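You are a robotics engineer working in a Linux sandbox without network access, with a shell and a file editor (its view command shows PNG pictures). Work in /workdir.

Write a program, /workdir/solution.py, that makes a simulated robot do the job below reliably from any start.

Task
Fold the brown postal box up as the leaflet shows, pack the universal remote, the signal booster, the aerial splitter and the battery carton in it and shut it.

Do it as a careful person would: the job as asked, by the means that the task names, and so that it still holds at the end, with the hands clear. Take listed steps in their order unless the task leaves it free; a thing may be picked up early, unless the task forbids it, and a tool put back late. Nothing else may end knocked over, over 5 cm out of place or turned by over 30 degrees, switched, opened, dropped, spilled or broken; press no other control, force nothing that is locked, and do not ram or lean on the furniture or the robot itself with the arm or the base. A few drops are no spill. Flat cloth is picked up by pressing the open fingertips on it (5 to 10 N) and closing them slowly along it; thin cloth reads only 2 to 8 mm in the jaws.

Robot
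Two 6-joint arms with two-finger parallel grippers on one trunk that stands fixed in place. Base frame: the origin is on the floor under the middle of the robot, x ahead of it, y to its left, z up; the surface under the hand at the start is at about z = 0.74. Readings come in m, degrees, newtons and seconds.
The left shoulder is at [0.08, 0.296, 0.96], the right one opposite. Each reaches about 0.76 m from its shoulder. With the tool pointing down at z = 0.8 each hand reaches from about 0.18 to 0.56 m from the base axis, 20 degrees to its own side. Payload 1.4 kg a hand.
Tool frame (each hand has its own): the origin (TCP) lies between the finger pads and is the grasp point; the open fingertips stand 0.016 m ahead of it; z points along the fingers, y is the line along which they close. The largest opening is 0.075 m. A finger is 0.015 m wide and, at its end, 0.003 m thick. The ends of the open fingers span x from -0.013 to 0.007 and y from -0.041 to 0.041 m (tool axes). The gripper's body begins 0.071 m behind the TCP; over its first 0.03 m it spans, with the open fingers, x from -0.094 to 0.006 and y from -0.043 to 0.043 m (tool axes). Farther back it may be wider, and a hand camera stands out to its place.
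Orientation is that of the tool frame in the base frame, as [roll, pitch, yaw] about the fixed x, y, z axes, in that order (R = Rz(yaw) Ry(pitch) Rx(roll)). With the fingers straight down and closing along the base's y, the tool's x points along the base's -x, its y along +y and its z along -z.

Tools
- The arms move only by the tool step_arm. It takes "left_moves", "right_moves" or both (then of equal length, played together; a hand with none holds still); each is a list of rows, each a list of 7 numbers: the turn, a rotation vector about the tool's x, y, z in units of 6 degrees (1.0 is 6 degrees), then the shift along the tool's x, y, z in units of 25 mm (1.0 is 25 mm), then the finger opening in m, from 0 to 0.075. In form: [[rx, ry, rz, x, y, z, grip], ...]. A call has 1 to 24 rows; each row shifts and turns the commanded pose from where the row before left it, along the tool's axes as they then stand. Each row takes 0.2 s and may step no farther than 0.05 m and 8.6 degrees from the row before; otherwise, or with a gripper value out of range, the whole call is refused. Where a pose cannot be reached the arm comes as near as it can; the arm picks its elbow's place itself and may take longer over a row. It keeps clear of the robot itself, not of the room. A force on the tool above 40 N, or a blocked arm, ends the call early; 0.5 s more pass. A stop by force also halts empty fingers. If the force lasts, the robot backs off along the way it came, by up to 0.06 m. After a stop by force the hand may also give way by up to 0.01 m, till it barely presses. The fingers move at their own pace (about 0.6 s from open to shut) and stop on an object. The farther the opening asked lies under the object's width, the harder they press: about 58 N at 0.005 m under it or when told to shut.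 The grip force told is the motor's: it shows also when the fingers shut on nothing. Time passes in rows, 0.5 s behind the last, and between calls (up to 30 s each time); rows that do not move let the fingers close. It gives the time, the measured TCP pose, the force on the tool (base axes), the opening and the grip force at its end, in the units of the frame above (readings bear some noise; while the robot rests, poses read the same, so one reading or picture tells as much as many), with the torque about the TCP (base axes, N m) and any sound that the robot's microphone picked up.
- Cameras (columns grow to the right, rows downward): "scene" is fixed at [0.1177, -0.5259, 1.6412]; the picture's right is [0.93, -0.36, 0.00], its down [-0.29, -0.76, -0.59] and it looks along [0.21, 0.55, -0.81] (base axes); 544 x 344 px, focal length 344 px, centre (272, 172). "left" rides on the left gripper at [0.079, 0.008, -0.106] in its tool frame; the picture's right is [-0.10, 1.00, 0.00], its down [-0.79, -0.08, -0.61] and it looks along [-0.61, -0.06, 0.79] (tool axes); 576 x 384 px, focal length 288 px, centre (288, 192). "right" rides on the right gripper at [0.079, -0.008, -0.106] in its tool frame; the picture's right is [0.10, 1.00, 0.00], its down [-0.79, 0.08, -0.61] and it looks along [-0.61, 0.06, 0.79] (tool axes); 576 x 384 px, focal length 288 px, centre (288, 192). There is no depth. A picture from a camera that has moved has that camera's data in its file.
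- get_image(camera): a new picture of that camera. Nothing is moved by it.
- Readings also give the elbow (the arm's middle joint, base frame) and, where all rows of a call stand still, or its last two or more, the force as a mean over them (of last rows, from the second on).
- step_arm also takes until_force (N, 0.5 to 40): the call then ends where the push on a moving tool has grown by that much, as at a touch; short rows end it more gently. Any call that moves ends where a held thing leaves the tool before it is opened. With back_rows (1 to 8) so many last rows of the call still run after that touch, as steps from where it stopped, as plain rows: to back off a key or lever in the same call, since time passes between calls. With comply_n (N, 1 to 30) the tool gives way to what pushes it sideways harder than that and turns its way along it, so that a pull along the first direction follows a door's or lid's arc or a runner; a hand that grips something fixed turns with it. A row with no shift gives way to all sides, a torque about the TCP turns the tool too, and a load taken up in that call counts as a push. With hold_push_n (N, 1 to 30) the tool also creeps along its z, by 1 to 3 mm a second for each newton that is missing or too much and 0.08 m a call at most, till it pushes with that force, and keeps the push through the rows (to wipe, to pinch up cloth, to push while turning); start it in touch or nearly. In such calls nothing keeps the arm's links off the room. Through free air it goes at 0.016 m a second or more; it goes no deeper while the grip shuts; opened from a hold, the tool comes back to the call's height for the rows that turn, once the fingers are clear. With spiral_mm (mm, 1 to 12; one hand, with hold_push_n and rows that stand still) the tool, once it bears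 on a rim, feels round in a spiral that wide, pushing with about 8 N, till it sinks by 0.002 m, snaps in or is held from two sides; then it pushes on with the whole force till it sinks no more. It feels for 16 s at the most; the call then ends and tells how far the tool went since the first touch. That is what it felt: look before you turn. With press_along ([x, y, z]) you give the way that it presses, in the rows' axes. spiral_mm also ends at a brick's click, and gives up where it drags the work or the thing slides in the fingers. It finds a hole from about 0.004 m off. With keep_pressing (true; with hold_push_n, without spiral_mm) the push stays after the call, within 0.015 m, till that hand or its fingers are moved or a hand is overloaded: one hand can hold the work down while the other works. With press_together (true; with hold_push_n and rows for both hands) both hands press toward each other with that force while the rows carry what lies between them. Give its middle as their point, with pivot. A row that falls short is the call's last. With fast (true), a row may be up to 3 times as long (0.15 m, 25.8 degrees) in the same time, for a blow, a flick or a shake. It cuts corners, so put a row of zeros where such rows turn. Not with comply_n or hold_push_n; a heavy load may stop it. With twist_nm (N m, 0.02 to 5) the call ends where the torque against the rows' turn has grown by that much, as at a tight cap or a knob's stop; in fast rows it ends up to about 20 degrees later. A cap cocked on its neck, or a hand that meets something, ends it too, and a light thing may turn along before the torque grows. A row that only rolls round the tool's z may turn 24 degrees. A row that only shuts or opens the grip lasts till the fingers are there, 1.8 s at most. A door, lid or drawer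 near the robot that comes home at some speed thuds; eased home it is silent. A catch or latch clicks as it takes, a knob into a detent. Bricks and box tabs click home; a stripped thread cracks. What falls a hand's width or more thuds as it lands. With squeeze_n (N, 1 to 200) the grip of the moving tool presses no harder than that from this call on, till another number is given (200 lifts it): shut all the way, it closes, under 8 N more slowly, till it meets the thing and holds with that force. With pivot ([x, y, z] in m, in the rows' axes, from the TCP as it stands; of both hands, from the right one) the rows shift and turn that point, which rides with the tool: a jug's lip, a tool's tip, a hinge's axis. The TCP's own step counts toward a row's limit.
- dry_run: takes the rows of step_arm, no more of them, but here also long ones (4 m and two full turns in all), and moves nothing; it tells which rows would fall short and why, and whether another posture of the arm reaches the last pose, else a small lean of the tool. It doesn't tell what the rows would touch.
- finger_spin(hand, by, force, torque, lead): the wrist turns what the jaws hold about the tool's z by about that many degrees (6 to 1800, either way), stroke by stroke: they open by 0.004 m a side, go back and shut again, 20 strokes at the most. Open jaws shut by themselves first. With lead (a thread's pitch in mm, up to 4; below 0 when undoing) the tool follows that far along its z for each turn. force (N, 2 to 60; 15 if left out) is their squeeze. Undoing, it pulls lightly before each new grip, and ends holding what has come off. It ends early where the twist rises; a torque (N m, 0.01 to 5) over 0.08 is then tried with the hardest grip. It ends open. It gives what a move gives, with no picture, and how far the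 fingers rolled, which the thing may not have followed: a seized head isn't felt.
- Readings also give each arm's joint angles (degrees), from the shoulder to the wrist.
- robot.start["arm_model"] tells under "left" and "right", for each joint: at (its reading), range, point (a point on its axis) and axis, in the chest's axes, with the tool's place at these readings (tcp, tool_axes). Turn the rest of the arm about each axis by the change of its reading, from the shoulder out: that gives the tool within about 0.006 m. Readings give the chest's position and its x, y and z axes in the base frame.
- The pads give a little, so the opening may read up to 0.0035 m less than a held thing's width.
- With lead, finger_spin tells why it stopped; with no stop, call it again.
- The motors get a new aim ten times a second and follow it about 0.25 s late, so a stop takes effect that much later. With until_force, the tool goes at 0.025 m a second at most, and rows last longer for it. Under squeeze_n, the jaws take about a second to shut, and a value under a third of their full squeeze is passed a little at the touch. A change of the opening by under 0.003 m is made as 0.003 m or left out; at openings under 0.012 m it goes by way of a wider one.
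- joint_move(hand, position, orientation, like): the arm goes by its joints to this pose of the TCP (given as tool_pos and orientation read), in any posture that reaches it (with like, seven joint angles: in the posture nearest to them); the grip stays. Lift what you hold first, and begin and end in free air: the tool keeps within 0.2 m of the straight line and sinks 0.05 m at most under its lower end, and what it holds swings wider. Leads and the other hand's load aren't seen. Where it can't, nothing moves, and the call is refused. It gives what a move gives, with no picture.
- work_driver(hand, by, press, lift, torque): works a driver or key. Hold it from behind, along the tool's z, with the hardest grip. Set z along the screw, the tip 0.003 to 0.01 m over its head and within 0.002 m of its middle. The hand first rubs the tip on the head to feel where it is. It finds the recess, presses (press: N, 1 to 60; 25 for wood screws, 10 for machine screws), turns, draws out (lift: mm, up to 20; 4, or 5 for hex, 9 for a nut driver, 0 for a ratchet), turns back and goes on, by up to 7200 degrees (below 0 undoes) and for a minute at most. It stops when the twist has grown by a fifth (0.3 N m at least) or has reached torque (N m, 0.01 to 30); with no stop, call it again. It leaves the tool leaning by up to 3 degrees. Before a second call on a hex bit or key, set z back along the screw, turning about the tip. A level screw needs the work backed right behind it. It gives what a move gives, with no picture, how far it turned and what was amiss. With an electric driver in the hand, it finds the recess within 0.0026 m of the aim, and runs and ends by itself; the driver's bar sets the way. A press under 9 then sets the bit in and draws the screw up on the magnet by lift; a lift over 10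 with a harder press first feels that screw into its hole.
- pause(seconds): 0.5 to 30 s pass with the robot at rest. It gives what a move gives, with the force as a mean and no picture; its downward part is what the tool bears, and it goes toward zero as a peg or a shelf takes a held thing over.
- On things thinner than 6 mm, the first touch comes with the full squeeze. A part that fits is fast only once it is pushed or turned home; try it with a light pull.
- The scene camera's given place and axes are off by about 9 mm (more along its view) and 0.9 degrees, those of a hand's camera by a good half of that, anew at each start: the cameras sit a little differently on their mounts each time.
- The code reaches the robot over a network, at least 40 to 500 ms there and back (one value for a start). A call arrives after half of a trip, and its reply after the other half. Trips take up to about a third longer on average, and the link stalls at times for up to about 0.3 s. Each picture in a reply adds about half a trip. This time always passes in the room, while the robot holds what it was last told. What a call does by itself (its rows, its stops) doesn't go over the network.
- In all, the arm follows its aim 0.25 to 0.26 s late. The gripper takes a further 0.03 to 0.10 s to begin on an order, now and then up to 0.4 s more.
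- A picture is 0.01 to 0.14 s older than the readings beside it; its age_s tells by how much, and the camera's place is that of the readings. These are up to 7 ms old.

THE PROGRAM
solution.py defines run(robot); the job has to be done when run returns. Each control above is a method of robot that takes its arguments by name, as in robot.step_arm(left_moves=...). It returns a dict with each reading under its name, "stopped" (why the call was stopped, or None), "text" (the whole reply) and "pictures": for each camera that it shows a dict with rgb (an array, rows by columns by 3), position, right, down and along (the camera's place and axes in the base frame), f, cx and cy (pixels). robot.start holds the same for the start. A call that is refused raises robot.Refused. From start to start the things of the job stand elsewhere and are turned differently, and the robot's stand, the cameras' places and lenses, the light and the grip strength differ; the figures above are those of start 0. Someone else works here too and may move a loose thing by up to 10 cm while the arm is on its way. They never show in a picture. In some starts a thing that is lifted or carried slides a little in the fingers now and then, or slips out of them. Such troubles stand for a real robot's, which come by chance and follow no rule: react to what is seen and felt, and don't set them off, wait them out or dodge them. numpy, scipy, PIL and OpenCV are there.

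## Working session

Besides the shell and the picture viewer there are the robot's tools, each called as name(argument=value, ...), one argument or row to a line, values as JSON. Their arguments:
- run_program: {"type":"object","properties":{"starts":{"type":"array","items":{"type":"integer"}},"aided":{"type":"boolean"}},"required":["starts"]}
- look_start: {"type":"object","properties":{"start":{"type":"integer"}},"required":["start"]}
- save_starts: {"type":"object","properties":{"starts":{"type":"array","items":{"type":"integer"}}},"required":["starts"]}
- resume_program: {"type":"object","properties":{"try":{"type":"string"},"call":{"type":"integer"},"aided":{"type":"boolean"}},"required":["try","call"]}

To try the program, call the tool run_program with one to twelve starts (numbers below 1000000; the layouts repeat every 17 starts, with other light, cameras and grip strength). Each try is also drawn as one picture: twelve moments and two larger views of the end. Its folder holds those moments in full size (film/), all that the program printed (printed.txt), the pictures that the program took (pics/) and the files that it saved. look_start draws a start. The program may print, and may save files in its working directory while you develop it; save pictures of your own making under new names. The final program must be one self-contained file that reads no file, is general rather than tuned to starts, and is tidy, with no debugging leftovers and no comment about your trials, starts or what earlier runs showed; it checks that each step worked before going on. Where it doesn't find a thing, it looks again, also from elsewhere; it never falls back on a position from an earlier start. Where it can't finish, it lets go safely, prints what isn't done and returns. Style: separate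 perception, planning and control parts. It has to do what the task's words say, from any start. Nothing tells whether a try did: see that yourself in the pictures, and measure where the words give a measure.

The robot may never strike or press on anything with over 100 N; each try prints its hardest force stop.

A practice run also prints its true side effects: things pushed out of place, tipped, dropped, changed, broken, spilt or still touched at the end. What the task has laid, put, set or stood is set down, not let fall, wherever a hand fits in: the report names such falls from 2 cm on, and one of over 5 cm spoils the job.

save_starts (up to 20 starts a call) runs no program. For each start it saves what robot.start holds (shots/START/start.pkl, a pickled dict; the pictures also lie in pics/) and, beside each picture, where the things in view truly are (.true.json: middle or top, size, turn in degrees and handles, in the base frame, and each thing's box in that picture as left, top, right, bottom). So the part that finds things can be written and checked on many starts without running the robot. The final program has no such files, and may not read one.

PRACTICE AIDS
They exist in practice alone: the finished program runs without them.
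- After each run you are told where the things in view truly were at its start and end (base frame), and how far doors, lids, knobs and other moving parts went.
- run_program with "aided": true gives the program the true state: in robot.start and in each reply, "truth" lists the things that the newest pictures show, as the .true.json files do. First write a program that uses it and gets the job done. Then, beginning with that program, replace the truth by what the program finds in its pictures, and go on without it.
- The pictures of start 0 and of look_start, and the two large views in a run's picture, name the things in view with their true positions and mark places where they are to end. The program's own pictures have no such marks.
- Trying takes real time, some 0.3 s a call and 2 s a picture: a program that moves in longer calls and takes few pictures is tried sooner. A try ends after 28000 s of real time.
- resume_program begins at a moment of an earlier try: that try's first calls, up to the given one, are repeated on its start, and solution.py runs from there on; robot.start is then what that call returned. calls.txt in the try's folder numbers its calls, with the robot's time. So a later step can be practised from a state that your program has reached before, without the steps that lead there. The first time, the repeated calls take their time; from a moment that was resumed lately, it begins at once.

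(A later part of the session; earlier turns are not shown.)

```bash
cd /workdir && grep -n "^==\|TROUBLE\|SIGHT" runs/068_start50/log.txt | cut -c1-150 | tail -32
```

```text
135:== [151] t300 3 folding an ear in: box(410,39,-89) bear+=-34 fear+=-34 side+=89 fear-=94 side-=76 bear-=-19
151:== [166] t327 4 folding an ear in: box(409,37,-89) bear+=-34 fear+=87 side+=79 fear-=94 side-=76 bear-=-19
166:== [180] t358 5 folding an ear in: box(409,38,-89) bear+=-34 fear+=87 side+=79 fear-=94 side-=80 bear-=88
182:== [195] t385 6 folding an ear in: box(409,40,-89) bear+=90 fear+=87 side+=77 fear-=94 side-=80 bear-=88
197:== [209] t412 7 squaring the sides: box(410,39,-89) bear+=90 fear+=87 side+=90 fear-=94 side-=87 bear-=88
252:== [263] t527 8 folding and locking the front wall: box(414,31,-89) inner=88 bear+=90 rim=91 front=89 fear+=90 side+=90 fear-=90 side-=89 bear-=87
277:== [287] t578 9 folding the lid's near wing: box(412,29,-89) wing+=94 inner=88 bear+=90 rim=91 front=89 fear+=90 side+=90 fear-=90 side-=89 bear-=
302:== [311] t626 10 folding the lid's far wing: box(410,30,-89) wing+=94 inner=88 bear+=90 rim=91 front=89 fear+=90 side+=90 fear-=90 side-=89 bear-=
313:TROUBLE folding the lid's flap: the box is not where, or not as, it was last seen [('fold_flap', 411), ('fold_lid_panel', 393), ('start', 118), ('
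371:== [378] t752 11 folding the lid's flap: box(410,31,-87) wing+=94 inner=88 bear+=90 rim=91 front=89 fear+=90 side+=90 fear-=90 flap=73 side-=89 be
376:  [383] SIGHT l universal remote q83.8 ov0.96 sh1.00 moved [-0.3 -7. ] err [3.3 3.2]
379:  [386] SIGHT l universal remote none
382:  [389] SIGHT l universal remote q34.5 ov0.96 sh0.85 moved [43.  65.7] err [4.6 3.5]
385:  [392] SIGHT l universal remote q28.4 ov0.98 sh0.71 moved [-2.2 -1.1] err [2.4 2.5]
396:  [403] SIGHT l universal remote q10.2 ov0.97 sh0.59 moved [-0.9 -1.6] err [-1.5  1.4]
397:== [403] t795 12 packing the universal remote: box(409,32,-87) wing+=94 inner=88 bear+=90 rim=91 front=89 fear+=90 side+=90 fear-=90 flap=73 side-
400:  [406] SIGHT l battery carton q43.4 ov0.95 sh1.00 moved [ 2.8 -1.5] err [ 2.8 -0.2]
403:  [409] SIGHT l battery carton q65.1 ov0.94 sh1.00 moved [2.3 0.7] err [5.1 0.6]
414:  [420] SIGHT l battery carton q57.5 ov0.99 sh0.95 moved [-4.8 -2.5] err [-1.2  0.8]
415:== [420] t828 13 packing the battery carton: box(409,33,-86) wing+=94 inner=88 bear+=90 rim=91 front=89 fear+=90 side+=90 fear-=90 flap=73 side-=8
420:  [425] SIGHT r signal booster q39.0 ov0.91 sh1.00 moved [-4.1  0.8] err [-5.2 -4.8]
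423:  [428] SIGHT r signal booster q39.5 ov0.91 sh1.00 moved [-0.3 -0.1] err [-5.5 -4.9]
426:  [431] SIGHT r signal booster q42.9 ov0.80 sh1.00 moved [-0.9  1.7] err [-6.4 -3.2]
437:  [442] SIGHT r signal booster q54.0 ov0.93 sh1.00 moved [-0.  -1.2] err [-5.9 -2. ]
440:  [445] SIGHT r signal booster q80.4 ov0.95 sh1.00 moved [-0.2 -0.1] err [-6.1 -2.1]
451:  [456] SIGHT r signal booster q57.3 ov0.90 sh1.00 moved [4.5 2.9] err [0.1 1.6]
452:== [456] t894 14 packing the signal booster: box(408,32,-87) wing+=94 inner=88 bear+=90 rim=91 front=89 fear+=90 side+=90 fear-=90 flap=73 side-=8
455:  [459] SIGHT r aerial splitter q26.9 ov0.94 sh1.00 moved [-0.6  0.9] err [-1.5 -0.3]
458:  [462] SIGHT r aerial splitter q32.2 ov0.93 sh1.00 moved [-0.8 -2. ] err [-2.3 -2.3]
469:  [473] SIGHT r aerial splitter q31.1 ov0.94 sh1.00 moved [4.8 3.2] err [-0.1  1.6]
470:== [473] t928 15 packing the aerial splitter: box(408,32,-87) wing+=94 inner=88 bear+=90 rim=91 front=89 fear+=90 side+=90 fear-=90 flap=73 side-=
507:== [509] t1016 16 shutting the lid: box(409,35,-87) wing+=91 inner=89 bear+=90 rim=91 front=89 fear+=90 side+=90 fear-=90 lid=92 flap=88 back=90 s
```

```bash
cd /workdir && W=170 tmp/lg 068_start50 404 421;  W=170 tmp/lg 068_start50 312 322; cat src/planning.py
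```

```text
 [404] t797 locate/rise 1 l p[398.5 81.3 114.2] F[-4 3 -0] o75.0 
 [405] t800 locate/reach 11 l p[524.3 284 128.9] F[-6 1 -1] o75.0 
 [406] SIGHT l battery carton q43.4 ov0.95 sh1.00 moved [2.8 -1.5] err [2.8 -0.2]
 [407] t804 pick_up/reach 10 l p[572.1 290.5 108.9] F[-1 -1 1] o75.0 
 [408] t806 pack/pick_up 5 l p[565 290.3 63.1] F[-6 0 0] o75.0 
 [409] SIGHT l battery carton q65.1 ov0.94 sh1.00 moved [2.3 0.7] err [5.1 0.6]
 [410] t809 pack/pick_up 8 l p[569.2 290.6 18.6] F[-2 -2 1] o75.0 
 [411] t812 pack/pick_up 4 l p[568.7 290.4 15.8] F[3 0 -0] o57.5 G8 
 [412] t813 pack/pick_up 2 l p[570.3 290.6 25.3] F[-0 0 -2] o57.5 G8 
 [413] t818 put_in_box/carry 20 l p[385.6 23.5 83.2] F[-4 4 -1] o57.5 G8 
 [414] LOOK l sup 153 ag 0 shift [0.3 -0.3 0.4] dbox [0.5 -1.1] be [0.1 -1.3] -0.1 | true bear+=90 side+=90 rim=91 bear-=87 inner=88 front=89 fear+=90 side-=89 fear-=90 |
 [415] t822 pack/put_in_box 12 l p[382.3 26.6 15.4] F[-2 1 5] o57.5 G8 
 [416] t824 put_in_box/let_go 4 l p[382.4 26.6 15.4] F[-0 1 4] o57.5 G8 
 [417] t824 put_in_box/let_go 1 l p[382.5 26.6 15.4] F[-0 1 4] o57.5 G8 
 [418] t827 pack/put_in_box 6 l p[385.1 25.4 71] F[0 0 -2] o57.5 G8 
 [419] t828 pack/put_in_box 4 l p[385 25.2 111.6] F[0 0 -2] o75.0 
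 [420] SIGHT l battery carton q57.5 ov0.99 sh0.95 moved [-4.8 -2.5] err [-1.2 0.8]
== [420] t828 13 packing the battery carton: box(409,33,-86) wing+=94 inner=88 bear+=90 rim=91 front=89 fear+=90 side+=90 fear-=90 flap=73 side-=89 bear-=87 wing-=98 mote
 [421] t830 stand_by/rise 1 l p[386.1 23.3 112.8] F[-0 1 0] o75.0 
 [312] t627 fold_flap/fold_lid_panel 2 l p[398.1 -3.1 139.2] F[4 -2 -0] o0.0 
 [313] t630 start/lift_edge 12 r p[400.5 -244.5 88] F[5 1 -1] o74.8 
 [314] t632 start/lift_edge 4 r p[402.3 -242.4 32.4] F[1 0 2] o74.8 
 [315] LOOK r sup 114 ag 2 shift [-0.5 0.8 -0.2] dbox [-1 2] be [0.2 -1.2] -0.1 | true wing+=94 bear+=90 wing-=99 bear-=87 side+=90 rim=91 side-=89 | off {}
 [316] t634 start/lift_edge 3 r p[402.8 -245 26.2] F[-3 0 1] o74.8 
 [317] LOOK r sup 105 ag 2 shift [-0.4 0.6 -0.2] dbox [-0.9 1.4] be [-0.7 0.2] -0.2 | true wing+=94 bear+=90 wing-=99 bear-=87 side+=90 rim=91 side-=89 | off {}
 [318] t638 start/lift_edge 9 r p[402.1 -251.1 13.8] F[-1 8 31] o74.0 
 [319] t641 start/lift_edge 12 r p[399.8 -227 22.4] F[-2 1 24] o53.6 
 [320] t644 start/lift_edge 8 r p[401 -204.5 49.4] F[-4 -2 2] o75.0 
 [321] LOOK r sup 6 ag 69 shift [-0.4 0.6 -0.2] dbox [0 0] be [-69.1 19.4] -15.2 | true flap=5 wing+=94 wing-=98 bear-=87 side-=89 bear+=90 rim=91 inner=88 | off {}
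TROUBLE folding the lid's flap: the box is not where, or not as, it was last seen [('fold_flap', 411), ('fold_lid_panel', 393), ('start', 118), ('lift_edge', 100), ('look
 [322] t646 free_hands/withdraw 3 l p[396.5 -2 140.5] F[2 -1 -0] o0.0 r p[401 -204.6 49.5] F[-3 -2 1] o75.0 
from control import *

# ======================================================================================================================
# Planning
# ======================================================================================================================

# ---- How the fingers meet the card -----------------------------------------------------------------------------------

def tool(x, toward=None, tilt=0.0):
    """Fingers down with the tool's x along x, then tilted so that they point that much toward a level direction."""
    R = np.c_[x, np.cross(-EZ, x), -EZ]
    return R if toward is None else rot(np.cross(-EZ, unit(toward)), tilt) @ R


def gaze(x, y, z, facing=0.0, tilt=0.0, lean=0.0):
    """A tool pose whose camera looks toward a heading."""
    ahead = rot(EZ, facing)[:, 0]
    return pose([x, y, z], rot(ahead, lean) @ tool(-ahead, ahead, tilt))


def pad(R, facing, opening=OPEN):
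    """The end of the finger whose pad faces that way, in the tool frame."""
    return vec(0, -np.sign(R[:, 1] @ facing) * opening / 2, TIP[2])


def finger_surface():
    """Points on the pad and the back of the finger on the +y side, with the jaws shut."""
    points = []
    for up in np.arange(0, 62, 2.0):
        thickness = np.interp(up, [0, 16, 36, 61], [3, 5, 11, 25])
        for x in np.linspace(-6 - up, 6.5, 7 + int(up / 2)):
            points += [(x, 0, 16 - up), (x, np.interp(x, [-6 - up, -6], [3, thickness]), 16 - up)]
    return np.array(points) * MM


FINGER = finger_surface()


def against(name, folds, spot, R, point):
    """Where a finger's end is when the finger touches a panel's outer face near a spot, and the face's inward normal."""
    T = panel_poses(folds)[name]
    finger = np.vstack([FINGER * [1, side, 1] - TIP for side in ([np.sign(point[1])] if point[1] else [1, -1])])
    surface = finger @ (T[:3, :3].T @ R).T + vec(*spot) * MM
    depth = surface[within(PANELS[name][3], surface[:, :2]), 2].max()
    return apply(T, vec(*spot) * MM - depth * EZ) / MM, T[:3, 2]


# ---- Room on the table -----------------------------------------------------------------------------------------------

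class Solid:
    """A box-shaped region, given by its frame and its lowest and highest corner in that frame."""

    def __init__(self, frame, low, high):
        self.frame, self.low, self.high = frame, np.array(low, float), np.array(high, float)

    def points(self, spacing=0.012):
        axes = [np.linspace(a, b, 2 + int((b - a) / spacing)) for a, b in zip(self.low, self.high)]
        grid = np.stack(np.meshgrid(*axes), -1).reshape(-1, 3)
        return apply(self.frame, grid[((grid == self.low) | (grid == self.high)).any(1)])

    def distance(self, points):
        local = apply(inv(self.frame), points)
        return np.linalg.norm(np.maximum(0, np.maximum(self.low - local, local - self.high)), axis=-1).min()


def clearance(solids, points):
    return min((solid.distance(points) for solid in solids), default=1.0)


def thing_solid(name, place):
    size = THINGS[name].size
    return Solid(place, size * [-0.5, -0.5, 0], size * [0.5, 0.5, 1])


def card_solids(box, folds):
    return [Solid(box @ T, [*PANELS[name][3].min(0), 0], [*PANELS[name][3].max(0), CARD * MM])
            for name, T in panel_poses(folds).items()]


def leaflet_solids(foot):
    """The leaflet, which leans back from its foot, and the room behind it."""
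    if foot is None:
        return []
    along = vec(*(foot[1] - foot[0]))
    frame = pose([*foot[0], TABLE], rot(EZ, heading(along) - 90) @ rot(EY, 30))
    return [Solid(frame, (0, -0.015, 0), (0.25, np.linalg.norm(along) + 0.015, 0.34))]


def work_zone(box):
    """Where the card lies and the hands come low while the box is folded."""
    return [Solid(box, vec(-x, low) * MM, vec(x, high, 30) * MM)
            for x, low, high in ((155, -140, 280), (100, -190, 326), (30, -235, 345))]


def swept_zone(frames):
    """Where the card passes as it slides through these frames, and the work zone at the last one."""
    way = [blend(a, b, t) for a, b in zip(frames, frames[1:]) for t in np.linspace(0, 1, 7)[1:]]
    return [solid for frame in way for solid in card_solids(frame, FLAT)] + work_zone(frames[-1])


HAND_BODY = np.vstack([Solid(np.eye(4), vec(*low) * MM, vec(*high) * MM).points(0.02) for low, high in (
    ((-94, -60, -101), (6, 60, -71)), ((-80, -35, -200), (-9, 35, -101)), ((0, -25, -145), (98, 25, -100)))])
TRUNK = [Solid(np.eye(4), (-0.1, -0.47, 0.78), (0.168, 0.47, 0.862)), Solid(np.eye(4), (-0.1, -0.37, 0.86), (0.13, 0.37, 1.05))]


def hand_points(T, opening):
    finger = FINGER[::9] + vec(y=opening / 2)
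    return apply(T, np.vstack([HAND_BODY, finger, finger * [1, -1, 1]]))


def obstacles(w, but=None):
    things = [thing_solid(name, place) for name, place in w.places.items() if name != but]
    return things + card_solids(w.box, w.folds) + leaflet_solids(w.leaflet) + TRUNK


def in_the_way(w, zone):
    """The things that the zone comes near to, and nearer than the card is now."""
    points = {name: thing_solid(name, place).points() for name, place in w.places.items() if name not in w.packed}
    return [name for name in points
            if clearance(zone, points[name]) < np.clip(clearance(card_solids(w.box, w.folds), points[name]), 0.004, 0.016)]


def work_places(w):
    """Two places for the box: one where the far side is within reach, and one for all the rest."""
    s = -np.sign(w.box[1, 1])

    def cost(frame, overhang, best):
        corners = np.vstack([solid.points(0.04) for solid in work_zone(frame)])
        return (200 * max(0, w.edge + overhang - frame[0, 3]) + 20 * np.linalg.norm(frame[:2, 3] * [1, s] - best)
                + 400 * max(0, 0.015 - clearance(leaflet_solids(w.leaflet), corners)) + len(in_the_way(w, work_zone(frame))))

    far = [box_frame(x, s * y, -90 * s) for y in (0.05, 0.07, 0.09, 0.11) for x in np.arange(0.32, 0.332 + y / 2, 0.01)]
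    near = [box_frame(x, s * y, -90 * s) for y in (0, 0.015, 0.03, 0.045) for x in np.arange(0.385, 0.42, 0.01)]
    return min(far, key=lambda frame: cost(frame, 0.05, (0.34, 0.06))), min(near, key=lambda frame: cost(frame, 0.1, (0.395, 0.025)))


# ---- Grasps ----------------------------------------------------------------------------------------------------------

TILTS = (15, 10, 20, 5, 25, 0, 30, 35, -10, -20, -28)


class Grasp:
    """A way to take a thing: the arm, which way round, how far askew and tilted, and how wide the jaws stand."""

    def __init__(self, arm, turn, askew, tilt, opening):
        self.arm, self.turn, self.askew, self.tilt, self.opening = arm, turn, askew, tilt, opening

    def at(self, place, back=0.0):
        x = place[:3, :3] @ rot(EZ, self.turn + self.askew)[:, 0]
        R = tool(x, -x, self.tilt)
        return pose(place[:3, 3] + vec(z=0.004 + back) - R @ TIP, R)


def slot(w, name, turn, aside=0.0):
    """The thing's place in the box, turned so that the tool's x points toward the robot there."""
    x, y = THINGS[name].slot
    return pose(apply(w.box, vec(x + aside, y, CARD) * MM), rot(EZ, heading(w.box[:, 0]) - turn))


def on_card(w, place):
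    return clearance(card_solids(w.box, w.folds), place[:3, 3]) < 0.004


def in_box(w, name, place):
    """Whether the thing lies between the walls."""
    corners = apply(inv(w.box) @ place, THINGS[name].seen)[:, :2] / MM
    return bool(((corners > (-100, -75)) & (corners < (100, 83))).all())


def packing_tilts(w, name):
    """The tilts at which the hand fits between the walls and stays clear of the robot."""
    place = slot(w, name, 0, THINGS[name].nudge)
    return [tilt for tilt in TILTS
            if 5 <= tilt <= 25 and clearance(TRUNK, hand_points(Grasp(None, 0, 0, tilt, 0).at(place), 0)) > 0.006]


def plan_grasp(w, name, tilts=TILTS):
    """The least awkward grasp that is within reach and clear of all else, or None."""
    solids, best = obstacles(w, name), (np.inf, None)
    place, width = w.places[name], THINGS[name].size[1]
    room = 0.001 if on_card(w, place) else 0.006
    for arm, turn, askew, tilt, opening in product(w.arms.values(), (0, 180), (0, -10, 10, -20, 20), tilts, (OPEN, width + 0.014)):
        cost = abs(askew) + abs(tilt - 15) / 3 + 10 * (opening < OPEN) + 30 * abs(place[1, 3] - shoulder(arm.name)[1])
        if cost >= best[0] or askew and opening < OPEN:
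            continue
        grasp = Grasp(arm, turn, askew, tilt, opening)
        margin = min(joint_margin(arm.name, grasp.at(place, back)) for back in (0, 0.07))
        if margin > 6 and all(clearance(solids, hand_points(grasp.at(place, up), opening)) > room for up in (0, 0.02)):
            best = min(best, (cost + max(0, 20 - margin), grasp), key=lambda option: option[0])
    return best[1]


def parking_place(w, name, grasp, zone):
    """The nearest free place on the table from which the same hand can pack the thing, or None."""
    s, here = SIDE[grasp.arm.name], w.places[name][:2, 3]
    others = [thing_solid(other, place) for other, place in w.places.items() if other != name]
    spots = sorted(product(np.arange(0.31, 0.55, 0.02), s * np.arange(0.24, 0.63, 0.02)), key=lambda p: np.linalg.norm(p - here))
    for x, y in spots:
        place = lying(x, y, 180 - grasp.turn)
        points = thing_solid(name, place).points(0.02)
        poses = [Grasp(None, grasp.turn, 0, tilt, 0).at(place) for tilt in (15, grasp.tilt)]
        cells = np.round((points[:, :2] - MAP_ORIGIN) / CELL).astype(int)
        if (w.table[cells[:, 0], cells[:, 1]].all() and clearance(zone, points) > 0.032
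                and clearance(others + leaflet_solids(w.leaflet), points) > 0.045
                and all(joint_margin(grasp.arm.name, T) > 12 and clearance(TRUNK, hand_points(T, 0)) > 0.006 for T in poses)):
            return place
    return None


def drawn_in(arm, T, radius=0.40):
    """The pose, moved toward the shoulder if it is farther out than where the hand can sweep clear of the leaflet."""
    out = (T[:3, 3] - shoulder(arm.name)) * [1, 1, 0]
    return shifted(T, -unit(out) * max(0, np.linalg.norm(out) - radius))


def viewpoint(arm, place, height, turn):
    """A pose from which the hand's camera has a good view of a place on the table."""
    out = (place[:3, 3] - shoulder(arm.name)) * [1, 1, 0]
    distance = np.linalg.norm(out)
    spot = shoulder(arm.name) + unit(out) * np.clip(distance - 0.03, 0.22, 0.48)
    T = gaze(max(spot[0], 0.27), spot[1], TABLE + height, heading(out), np.interp(distance, [0.2, 0.5, 0.75], [0, 12, 38]))
    return T @ pose(vec(), rot(EZ, turn))


def plan_fetch(w, arm, name):
    """The poses by which a shut finger draws a thing that is too far off for a grasp toward the shoulder, or None."""
    place, solids = w.places[name], obstacles(w, name)
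    out = unit((place[:3, 3] - shoulder(arm.name)) * [1, 1, 0])
    far_edge = (THINGS[name].size[:2] / 2 / np.maximum(np.abs(out @ place[:3, :2]), 1e-6)).min()
    for beyond in np.arange(0.022, -far_edge - 0.012, -0.005):
        height = np.interp(beyond, [0.004, 0.022], [THINGS[name].size[2], 0.006])
        for tilt, way in product(range(20, 60, 5), (1, -1)):
            R = tool(way * SIDE[arm.name] * np.cross(EZ, out), out, tilt)
            T = pose(place[:3, 3] + out * (far_edge + beyond) + vec(z=height) - R @ TIP, R)
            if (min(joint_margin(arm.name, shifted(T, by)) for by in (vec(), vec(z=0.04), -0.14 * out)) > 2
                    and clearance(solids, hand_points(T, 0)) > 0.008):
                return T, out, np.interp(beyond, [0.004, 0.022], [7, 2])
    return None
```

```bash
cd /workdir && python tmp/sv.py 3 0.8 068_start49:477,484,500 068_start50:409,414,420
```

```text
(no output)
```

View /workdir/tmp/v.png

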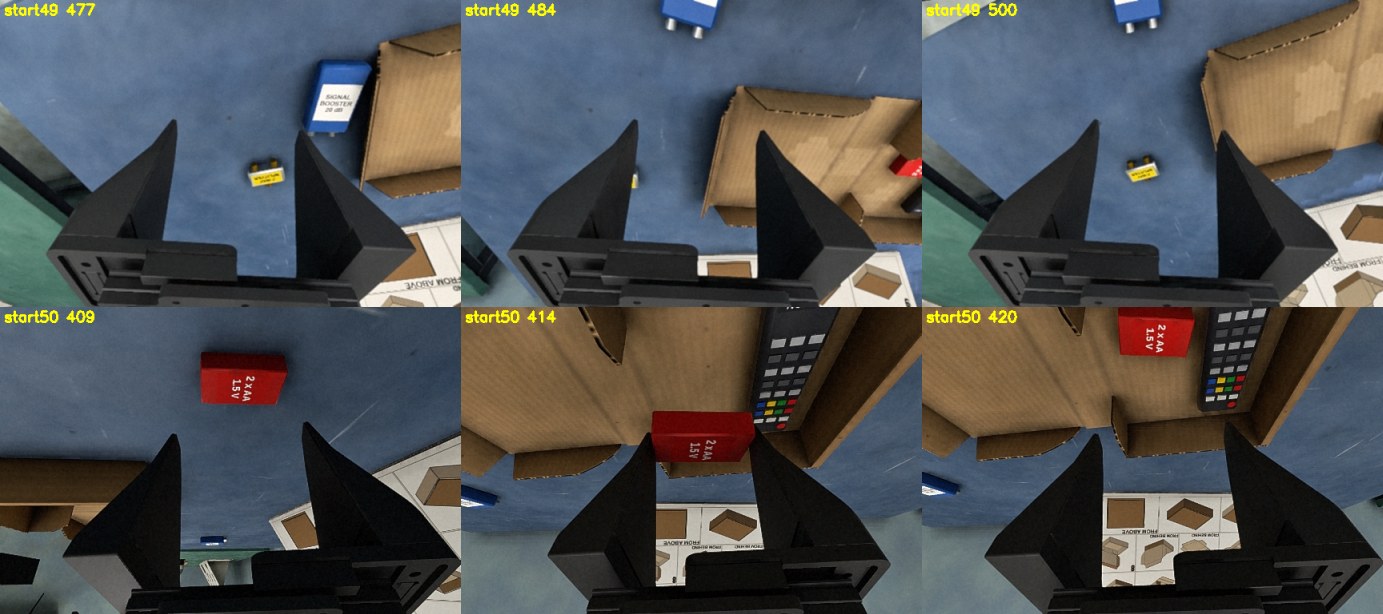

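```bash
cd /workdir && W=210 tmp/lg 068_start49 183 189; W=210 tmp/lg 068_start49 219 225;  W=210 tmp/lg 068_start51 294 301; W=210 tmp/lg 068_start54 308 315; sed -n '/^class Thing/,$p' src/models.py
```

```text
 [183] t382 fold_ear/sweep 9 r p[447.2 -70.1 102.4] F[-1 1 -2] o42.2 
 [184] t384 fold_ear/measure 3 r p[447.2 -70.9 111] F[-5 -1 0] o42.2 
 [185] LOOK r sup 78 ag 13 shift [1.9 0.3 1] dbox [7 0.8] be [-1.9 -0.8] 0.2 | true fear+=88 side+=82 bear-=-16 fear-=94 side-=94 bear+=-35 | off {'bear-': -33}
 [186] t387 fold_ear/sweep 4 r p[482.1 -102.1 97.5] F[-6 -1 0] o64.9 
 [187] LOOK r sup 124 ag 0 shift [0.8 -0.5 1.7] dbox [3.6 -2.6] be [1.7 -3.4] -0.9 | true fear+=88 bear-=-16 side+=82 fear-=94 side-=94 bear+=-35 | off {}
 [188] t392 fold_ear/sweep 24 r p[434.4 -91.2 23.6] F[0 -1 6] o41.6 stopped in row 19 (right hand): the force on the tool passed its limit at 46 N (the readings are from after the stop); the commanded pose is n
TROUBLE folding an ear in: stopped in row 19 (right hand): the force on the tool passed its limit at 46 N (the readings are from after the stop); the commanded pose is now the measured one [('fold_ear', 219), (
 [189] t395 free_hands/withdraw 3 l p[370.2 67.5 22] F[-0 4 6] o0.0 r p[439.7 -92.6 26.3] F[1 -1 1] o53.3 
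 [219] t453 fold_ear/__enter__ 8 l p[377.5 59.2 18.4] F[2 1 20] o0.0 
 [220] t454 fold_ear/measure 5 r p[440.3 -76.5 92.1] F[-1 -0 2] o41.6 
 [221] LOOK r sup 88 ag 0 shift [0.7 -0.2 0.7] dbox [2 -0.5] be [2.8 0.2] -0.7 | true fear+=88 bear-=13 side+=82 fear-=94 side-=94 | off {}
 [222] t458 fold_ear/sweep 4 r p[483.8 -113.1 92.5] F[-5 -1 0] o54.6 
 [223] LOOK r sup 137 ag 5 shift [0.1 -0.3 1.2] dbox [0.6 -1.5] be [3.3 -1.2] -0.6 | true fear+=88 bear-=13 side+=82 fear-=94 side-=94 | off {}
 [224] t463 fold_ear/sweep 22 r p[427.8 -82.2 21.3] F[-2 -4 9] o41.6 stopped in row 17 (right hand): the force on the tool passed its limit at 43 N (the readings are from after the stop); the commanded pose is 
TROUBLE folding an ear in: stopped in row 17 (right hand): the force on the tool passed its limit at 43 N (the readings are from after the stop); the commanded pose is now the measured one [('fold_ear', 219), (
 [225] t465 free_hands/withdraw 3 l p[377.8 58.4 22.1] F[-0 2 5] o0.0 r p[432.8 -82.5 23.6] F[2 -0 1] o53.6 
 [294] LOOK r sup 85 ag 0 shift [0.1 -0 -0.3] dbox [2.3 0.7] be [0.9 -0.8] -0.2 | true wing+=8 bear+=86 bear-=86 side+=89 rim=90 inner=89 side-=89 | off {}
 [295] t497 start/lift_edge 4 r p[276 -195.4 84.5] F[2 1 -0] o74.9 
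 [296] t498 start/lift_edge 4 r p[282.5 -194.3 26.7] F[-2 0 2] o74.9 
 [297] LOOK r sup 59 ag 0 shift [-0.6 -0.1 0] dbox [-1.3 -0.2] be [-0.4 -1] -0.2 | true wing+=8 bear+=86 bear-=86 side+=89 rim=90 inner=89 side-=89 | off {}
 [298] t500 start/lift_edge 3 r p[283.9 -193.4 21.6] F[-2 -2 1] o74.9 
 [299] LOOK r sup 54 ag 0 shift [-0.3 -0 -0.1] dbox [-0.7 -0.2] be [-1.1 -1.2] -0.3 | true wing+=8 bear+=86 bear-=86 side+=89 rim=90 inner=89 side-=89 | off {}
 [300] t504 start/lift_edge 12 r p[281.5 -193 18.1] F[1 2 4] o74.9 stopped in row 12 (right hand): the force on the tool passed its limit at 46 N (the readings are from after the stop); the commanded pose is no
TROUBLE folding the lid's near wing: stopped in row 12 (right hand): the force on the tool passed its limit at 46 N (the readings are from after the stop); the commanded pose is now the measured one [('fold_win
 [301] t505 free_hands/withdraw 3 l p[380.4 -12.5 148] F[0 -0 -0] o0.0 r p[277.1 -195.4 19.3] F[1 1 -2] o74.9 
 [308] t527 start/lift_edge 4 r p[295.8 -175.9 87.5] F[2 2 -0] o75.1 
 [309] t528 start/lift_edge 4 r p[301.6 -173.3 27.5] F[0 0 2] o75.1 
 [310] LOOK r sup 85 ag 0 shift [0.2 -0.2 -0.5] dbox [0.1 -0] be [-0 -1.1] -0.3 | true wing+=2 bear+=87 bear-=87 rim=90 side+=90 side-=89 inner=89 | off {}
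 [311] t530 start/lift_edge 3 r p[301 -172.3 21.9] F[0 -1 2] o75.1 
 [312] LOOK r sup 78 ag 0 shift [0.4 -0.4 -0.8] dbox [0.4 -0.9] be [0.3 -2] -0.2 | true wing+=2 bear+=87 bear-=87 rim=90 side+=90 side-=89 inner=89 | off {}
 [313] t533 start/lift_edge 12 r p[292.8 -173.1 15.8] F[8 5 39] o74.0 
 [314] t534 start/lift_edge 12 r p[295.6 -172.1 19.9] F[2 3 19] o70.5 stopped in row 3 (right hand): the force on the tool passed its limit at 43 N (the readings are from after the stop); the commanded pose is 
TROUBLE folding the lid's near wing: stopped in row 3 (right hand): the force on the tool passed its limit at 43 N (the readings are from after the stop); the commanded pose is now the measured one [('fold_wing
 [315] t536 free_hands/withdraw 3 l p[400.1 -13.4 153.2] F[-1 0 0] o0.0 r p[297.1 -173.8 20.1] F[3 2 19] o74.5 
class Thing:
    """A thing to pack. The jaws close along its y; `seen` is the part that has its colour, `slot` its place in the box."""

    def __init__(self, size, seen, squeeze, slot, nudge):
        self.size, self.seen, self.squeeze, self.slot, self.nudge = vec(*size) * MM, block(*seen), squeeze, slot, nudge


THINGS = {
    'universal remote': Thing((140, 41, 19), (135, 40, 0, 18), 25, (0, -31), 0),
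    'battery carton': Thing((31, 54, 16), (31, 54, 0, 16), 8, (18.5, 29), 0),
    'signal booster': Thing((92, 46, 22), (74, 46, 0, 22), 25, (-43, 29), -6),
    'aerial splitter': Thing((46, 48, 17), (20, 40, 16.5, 17), 25, (61, 29), 6),
}
```

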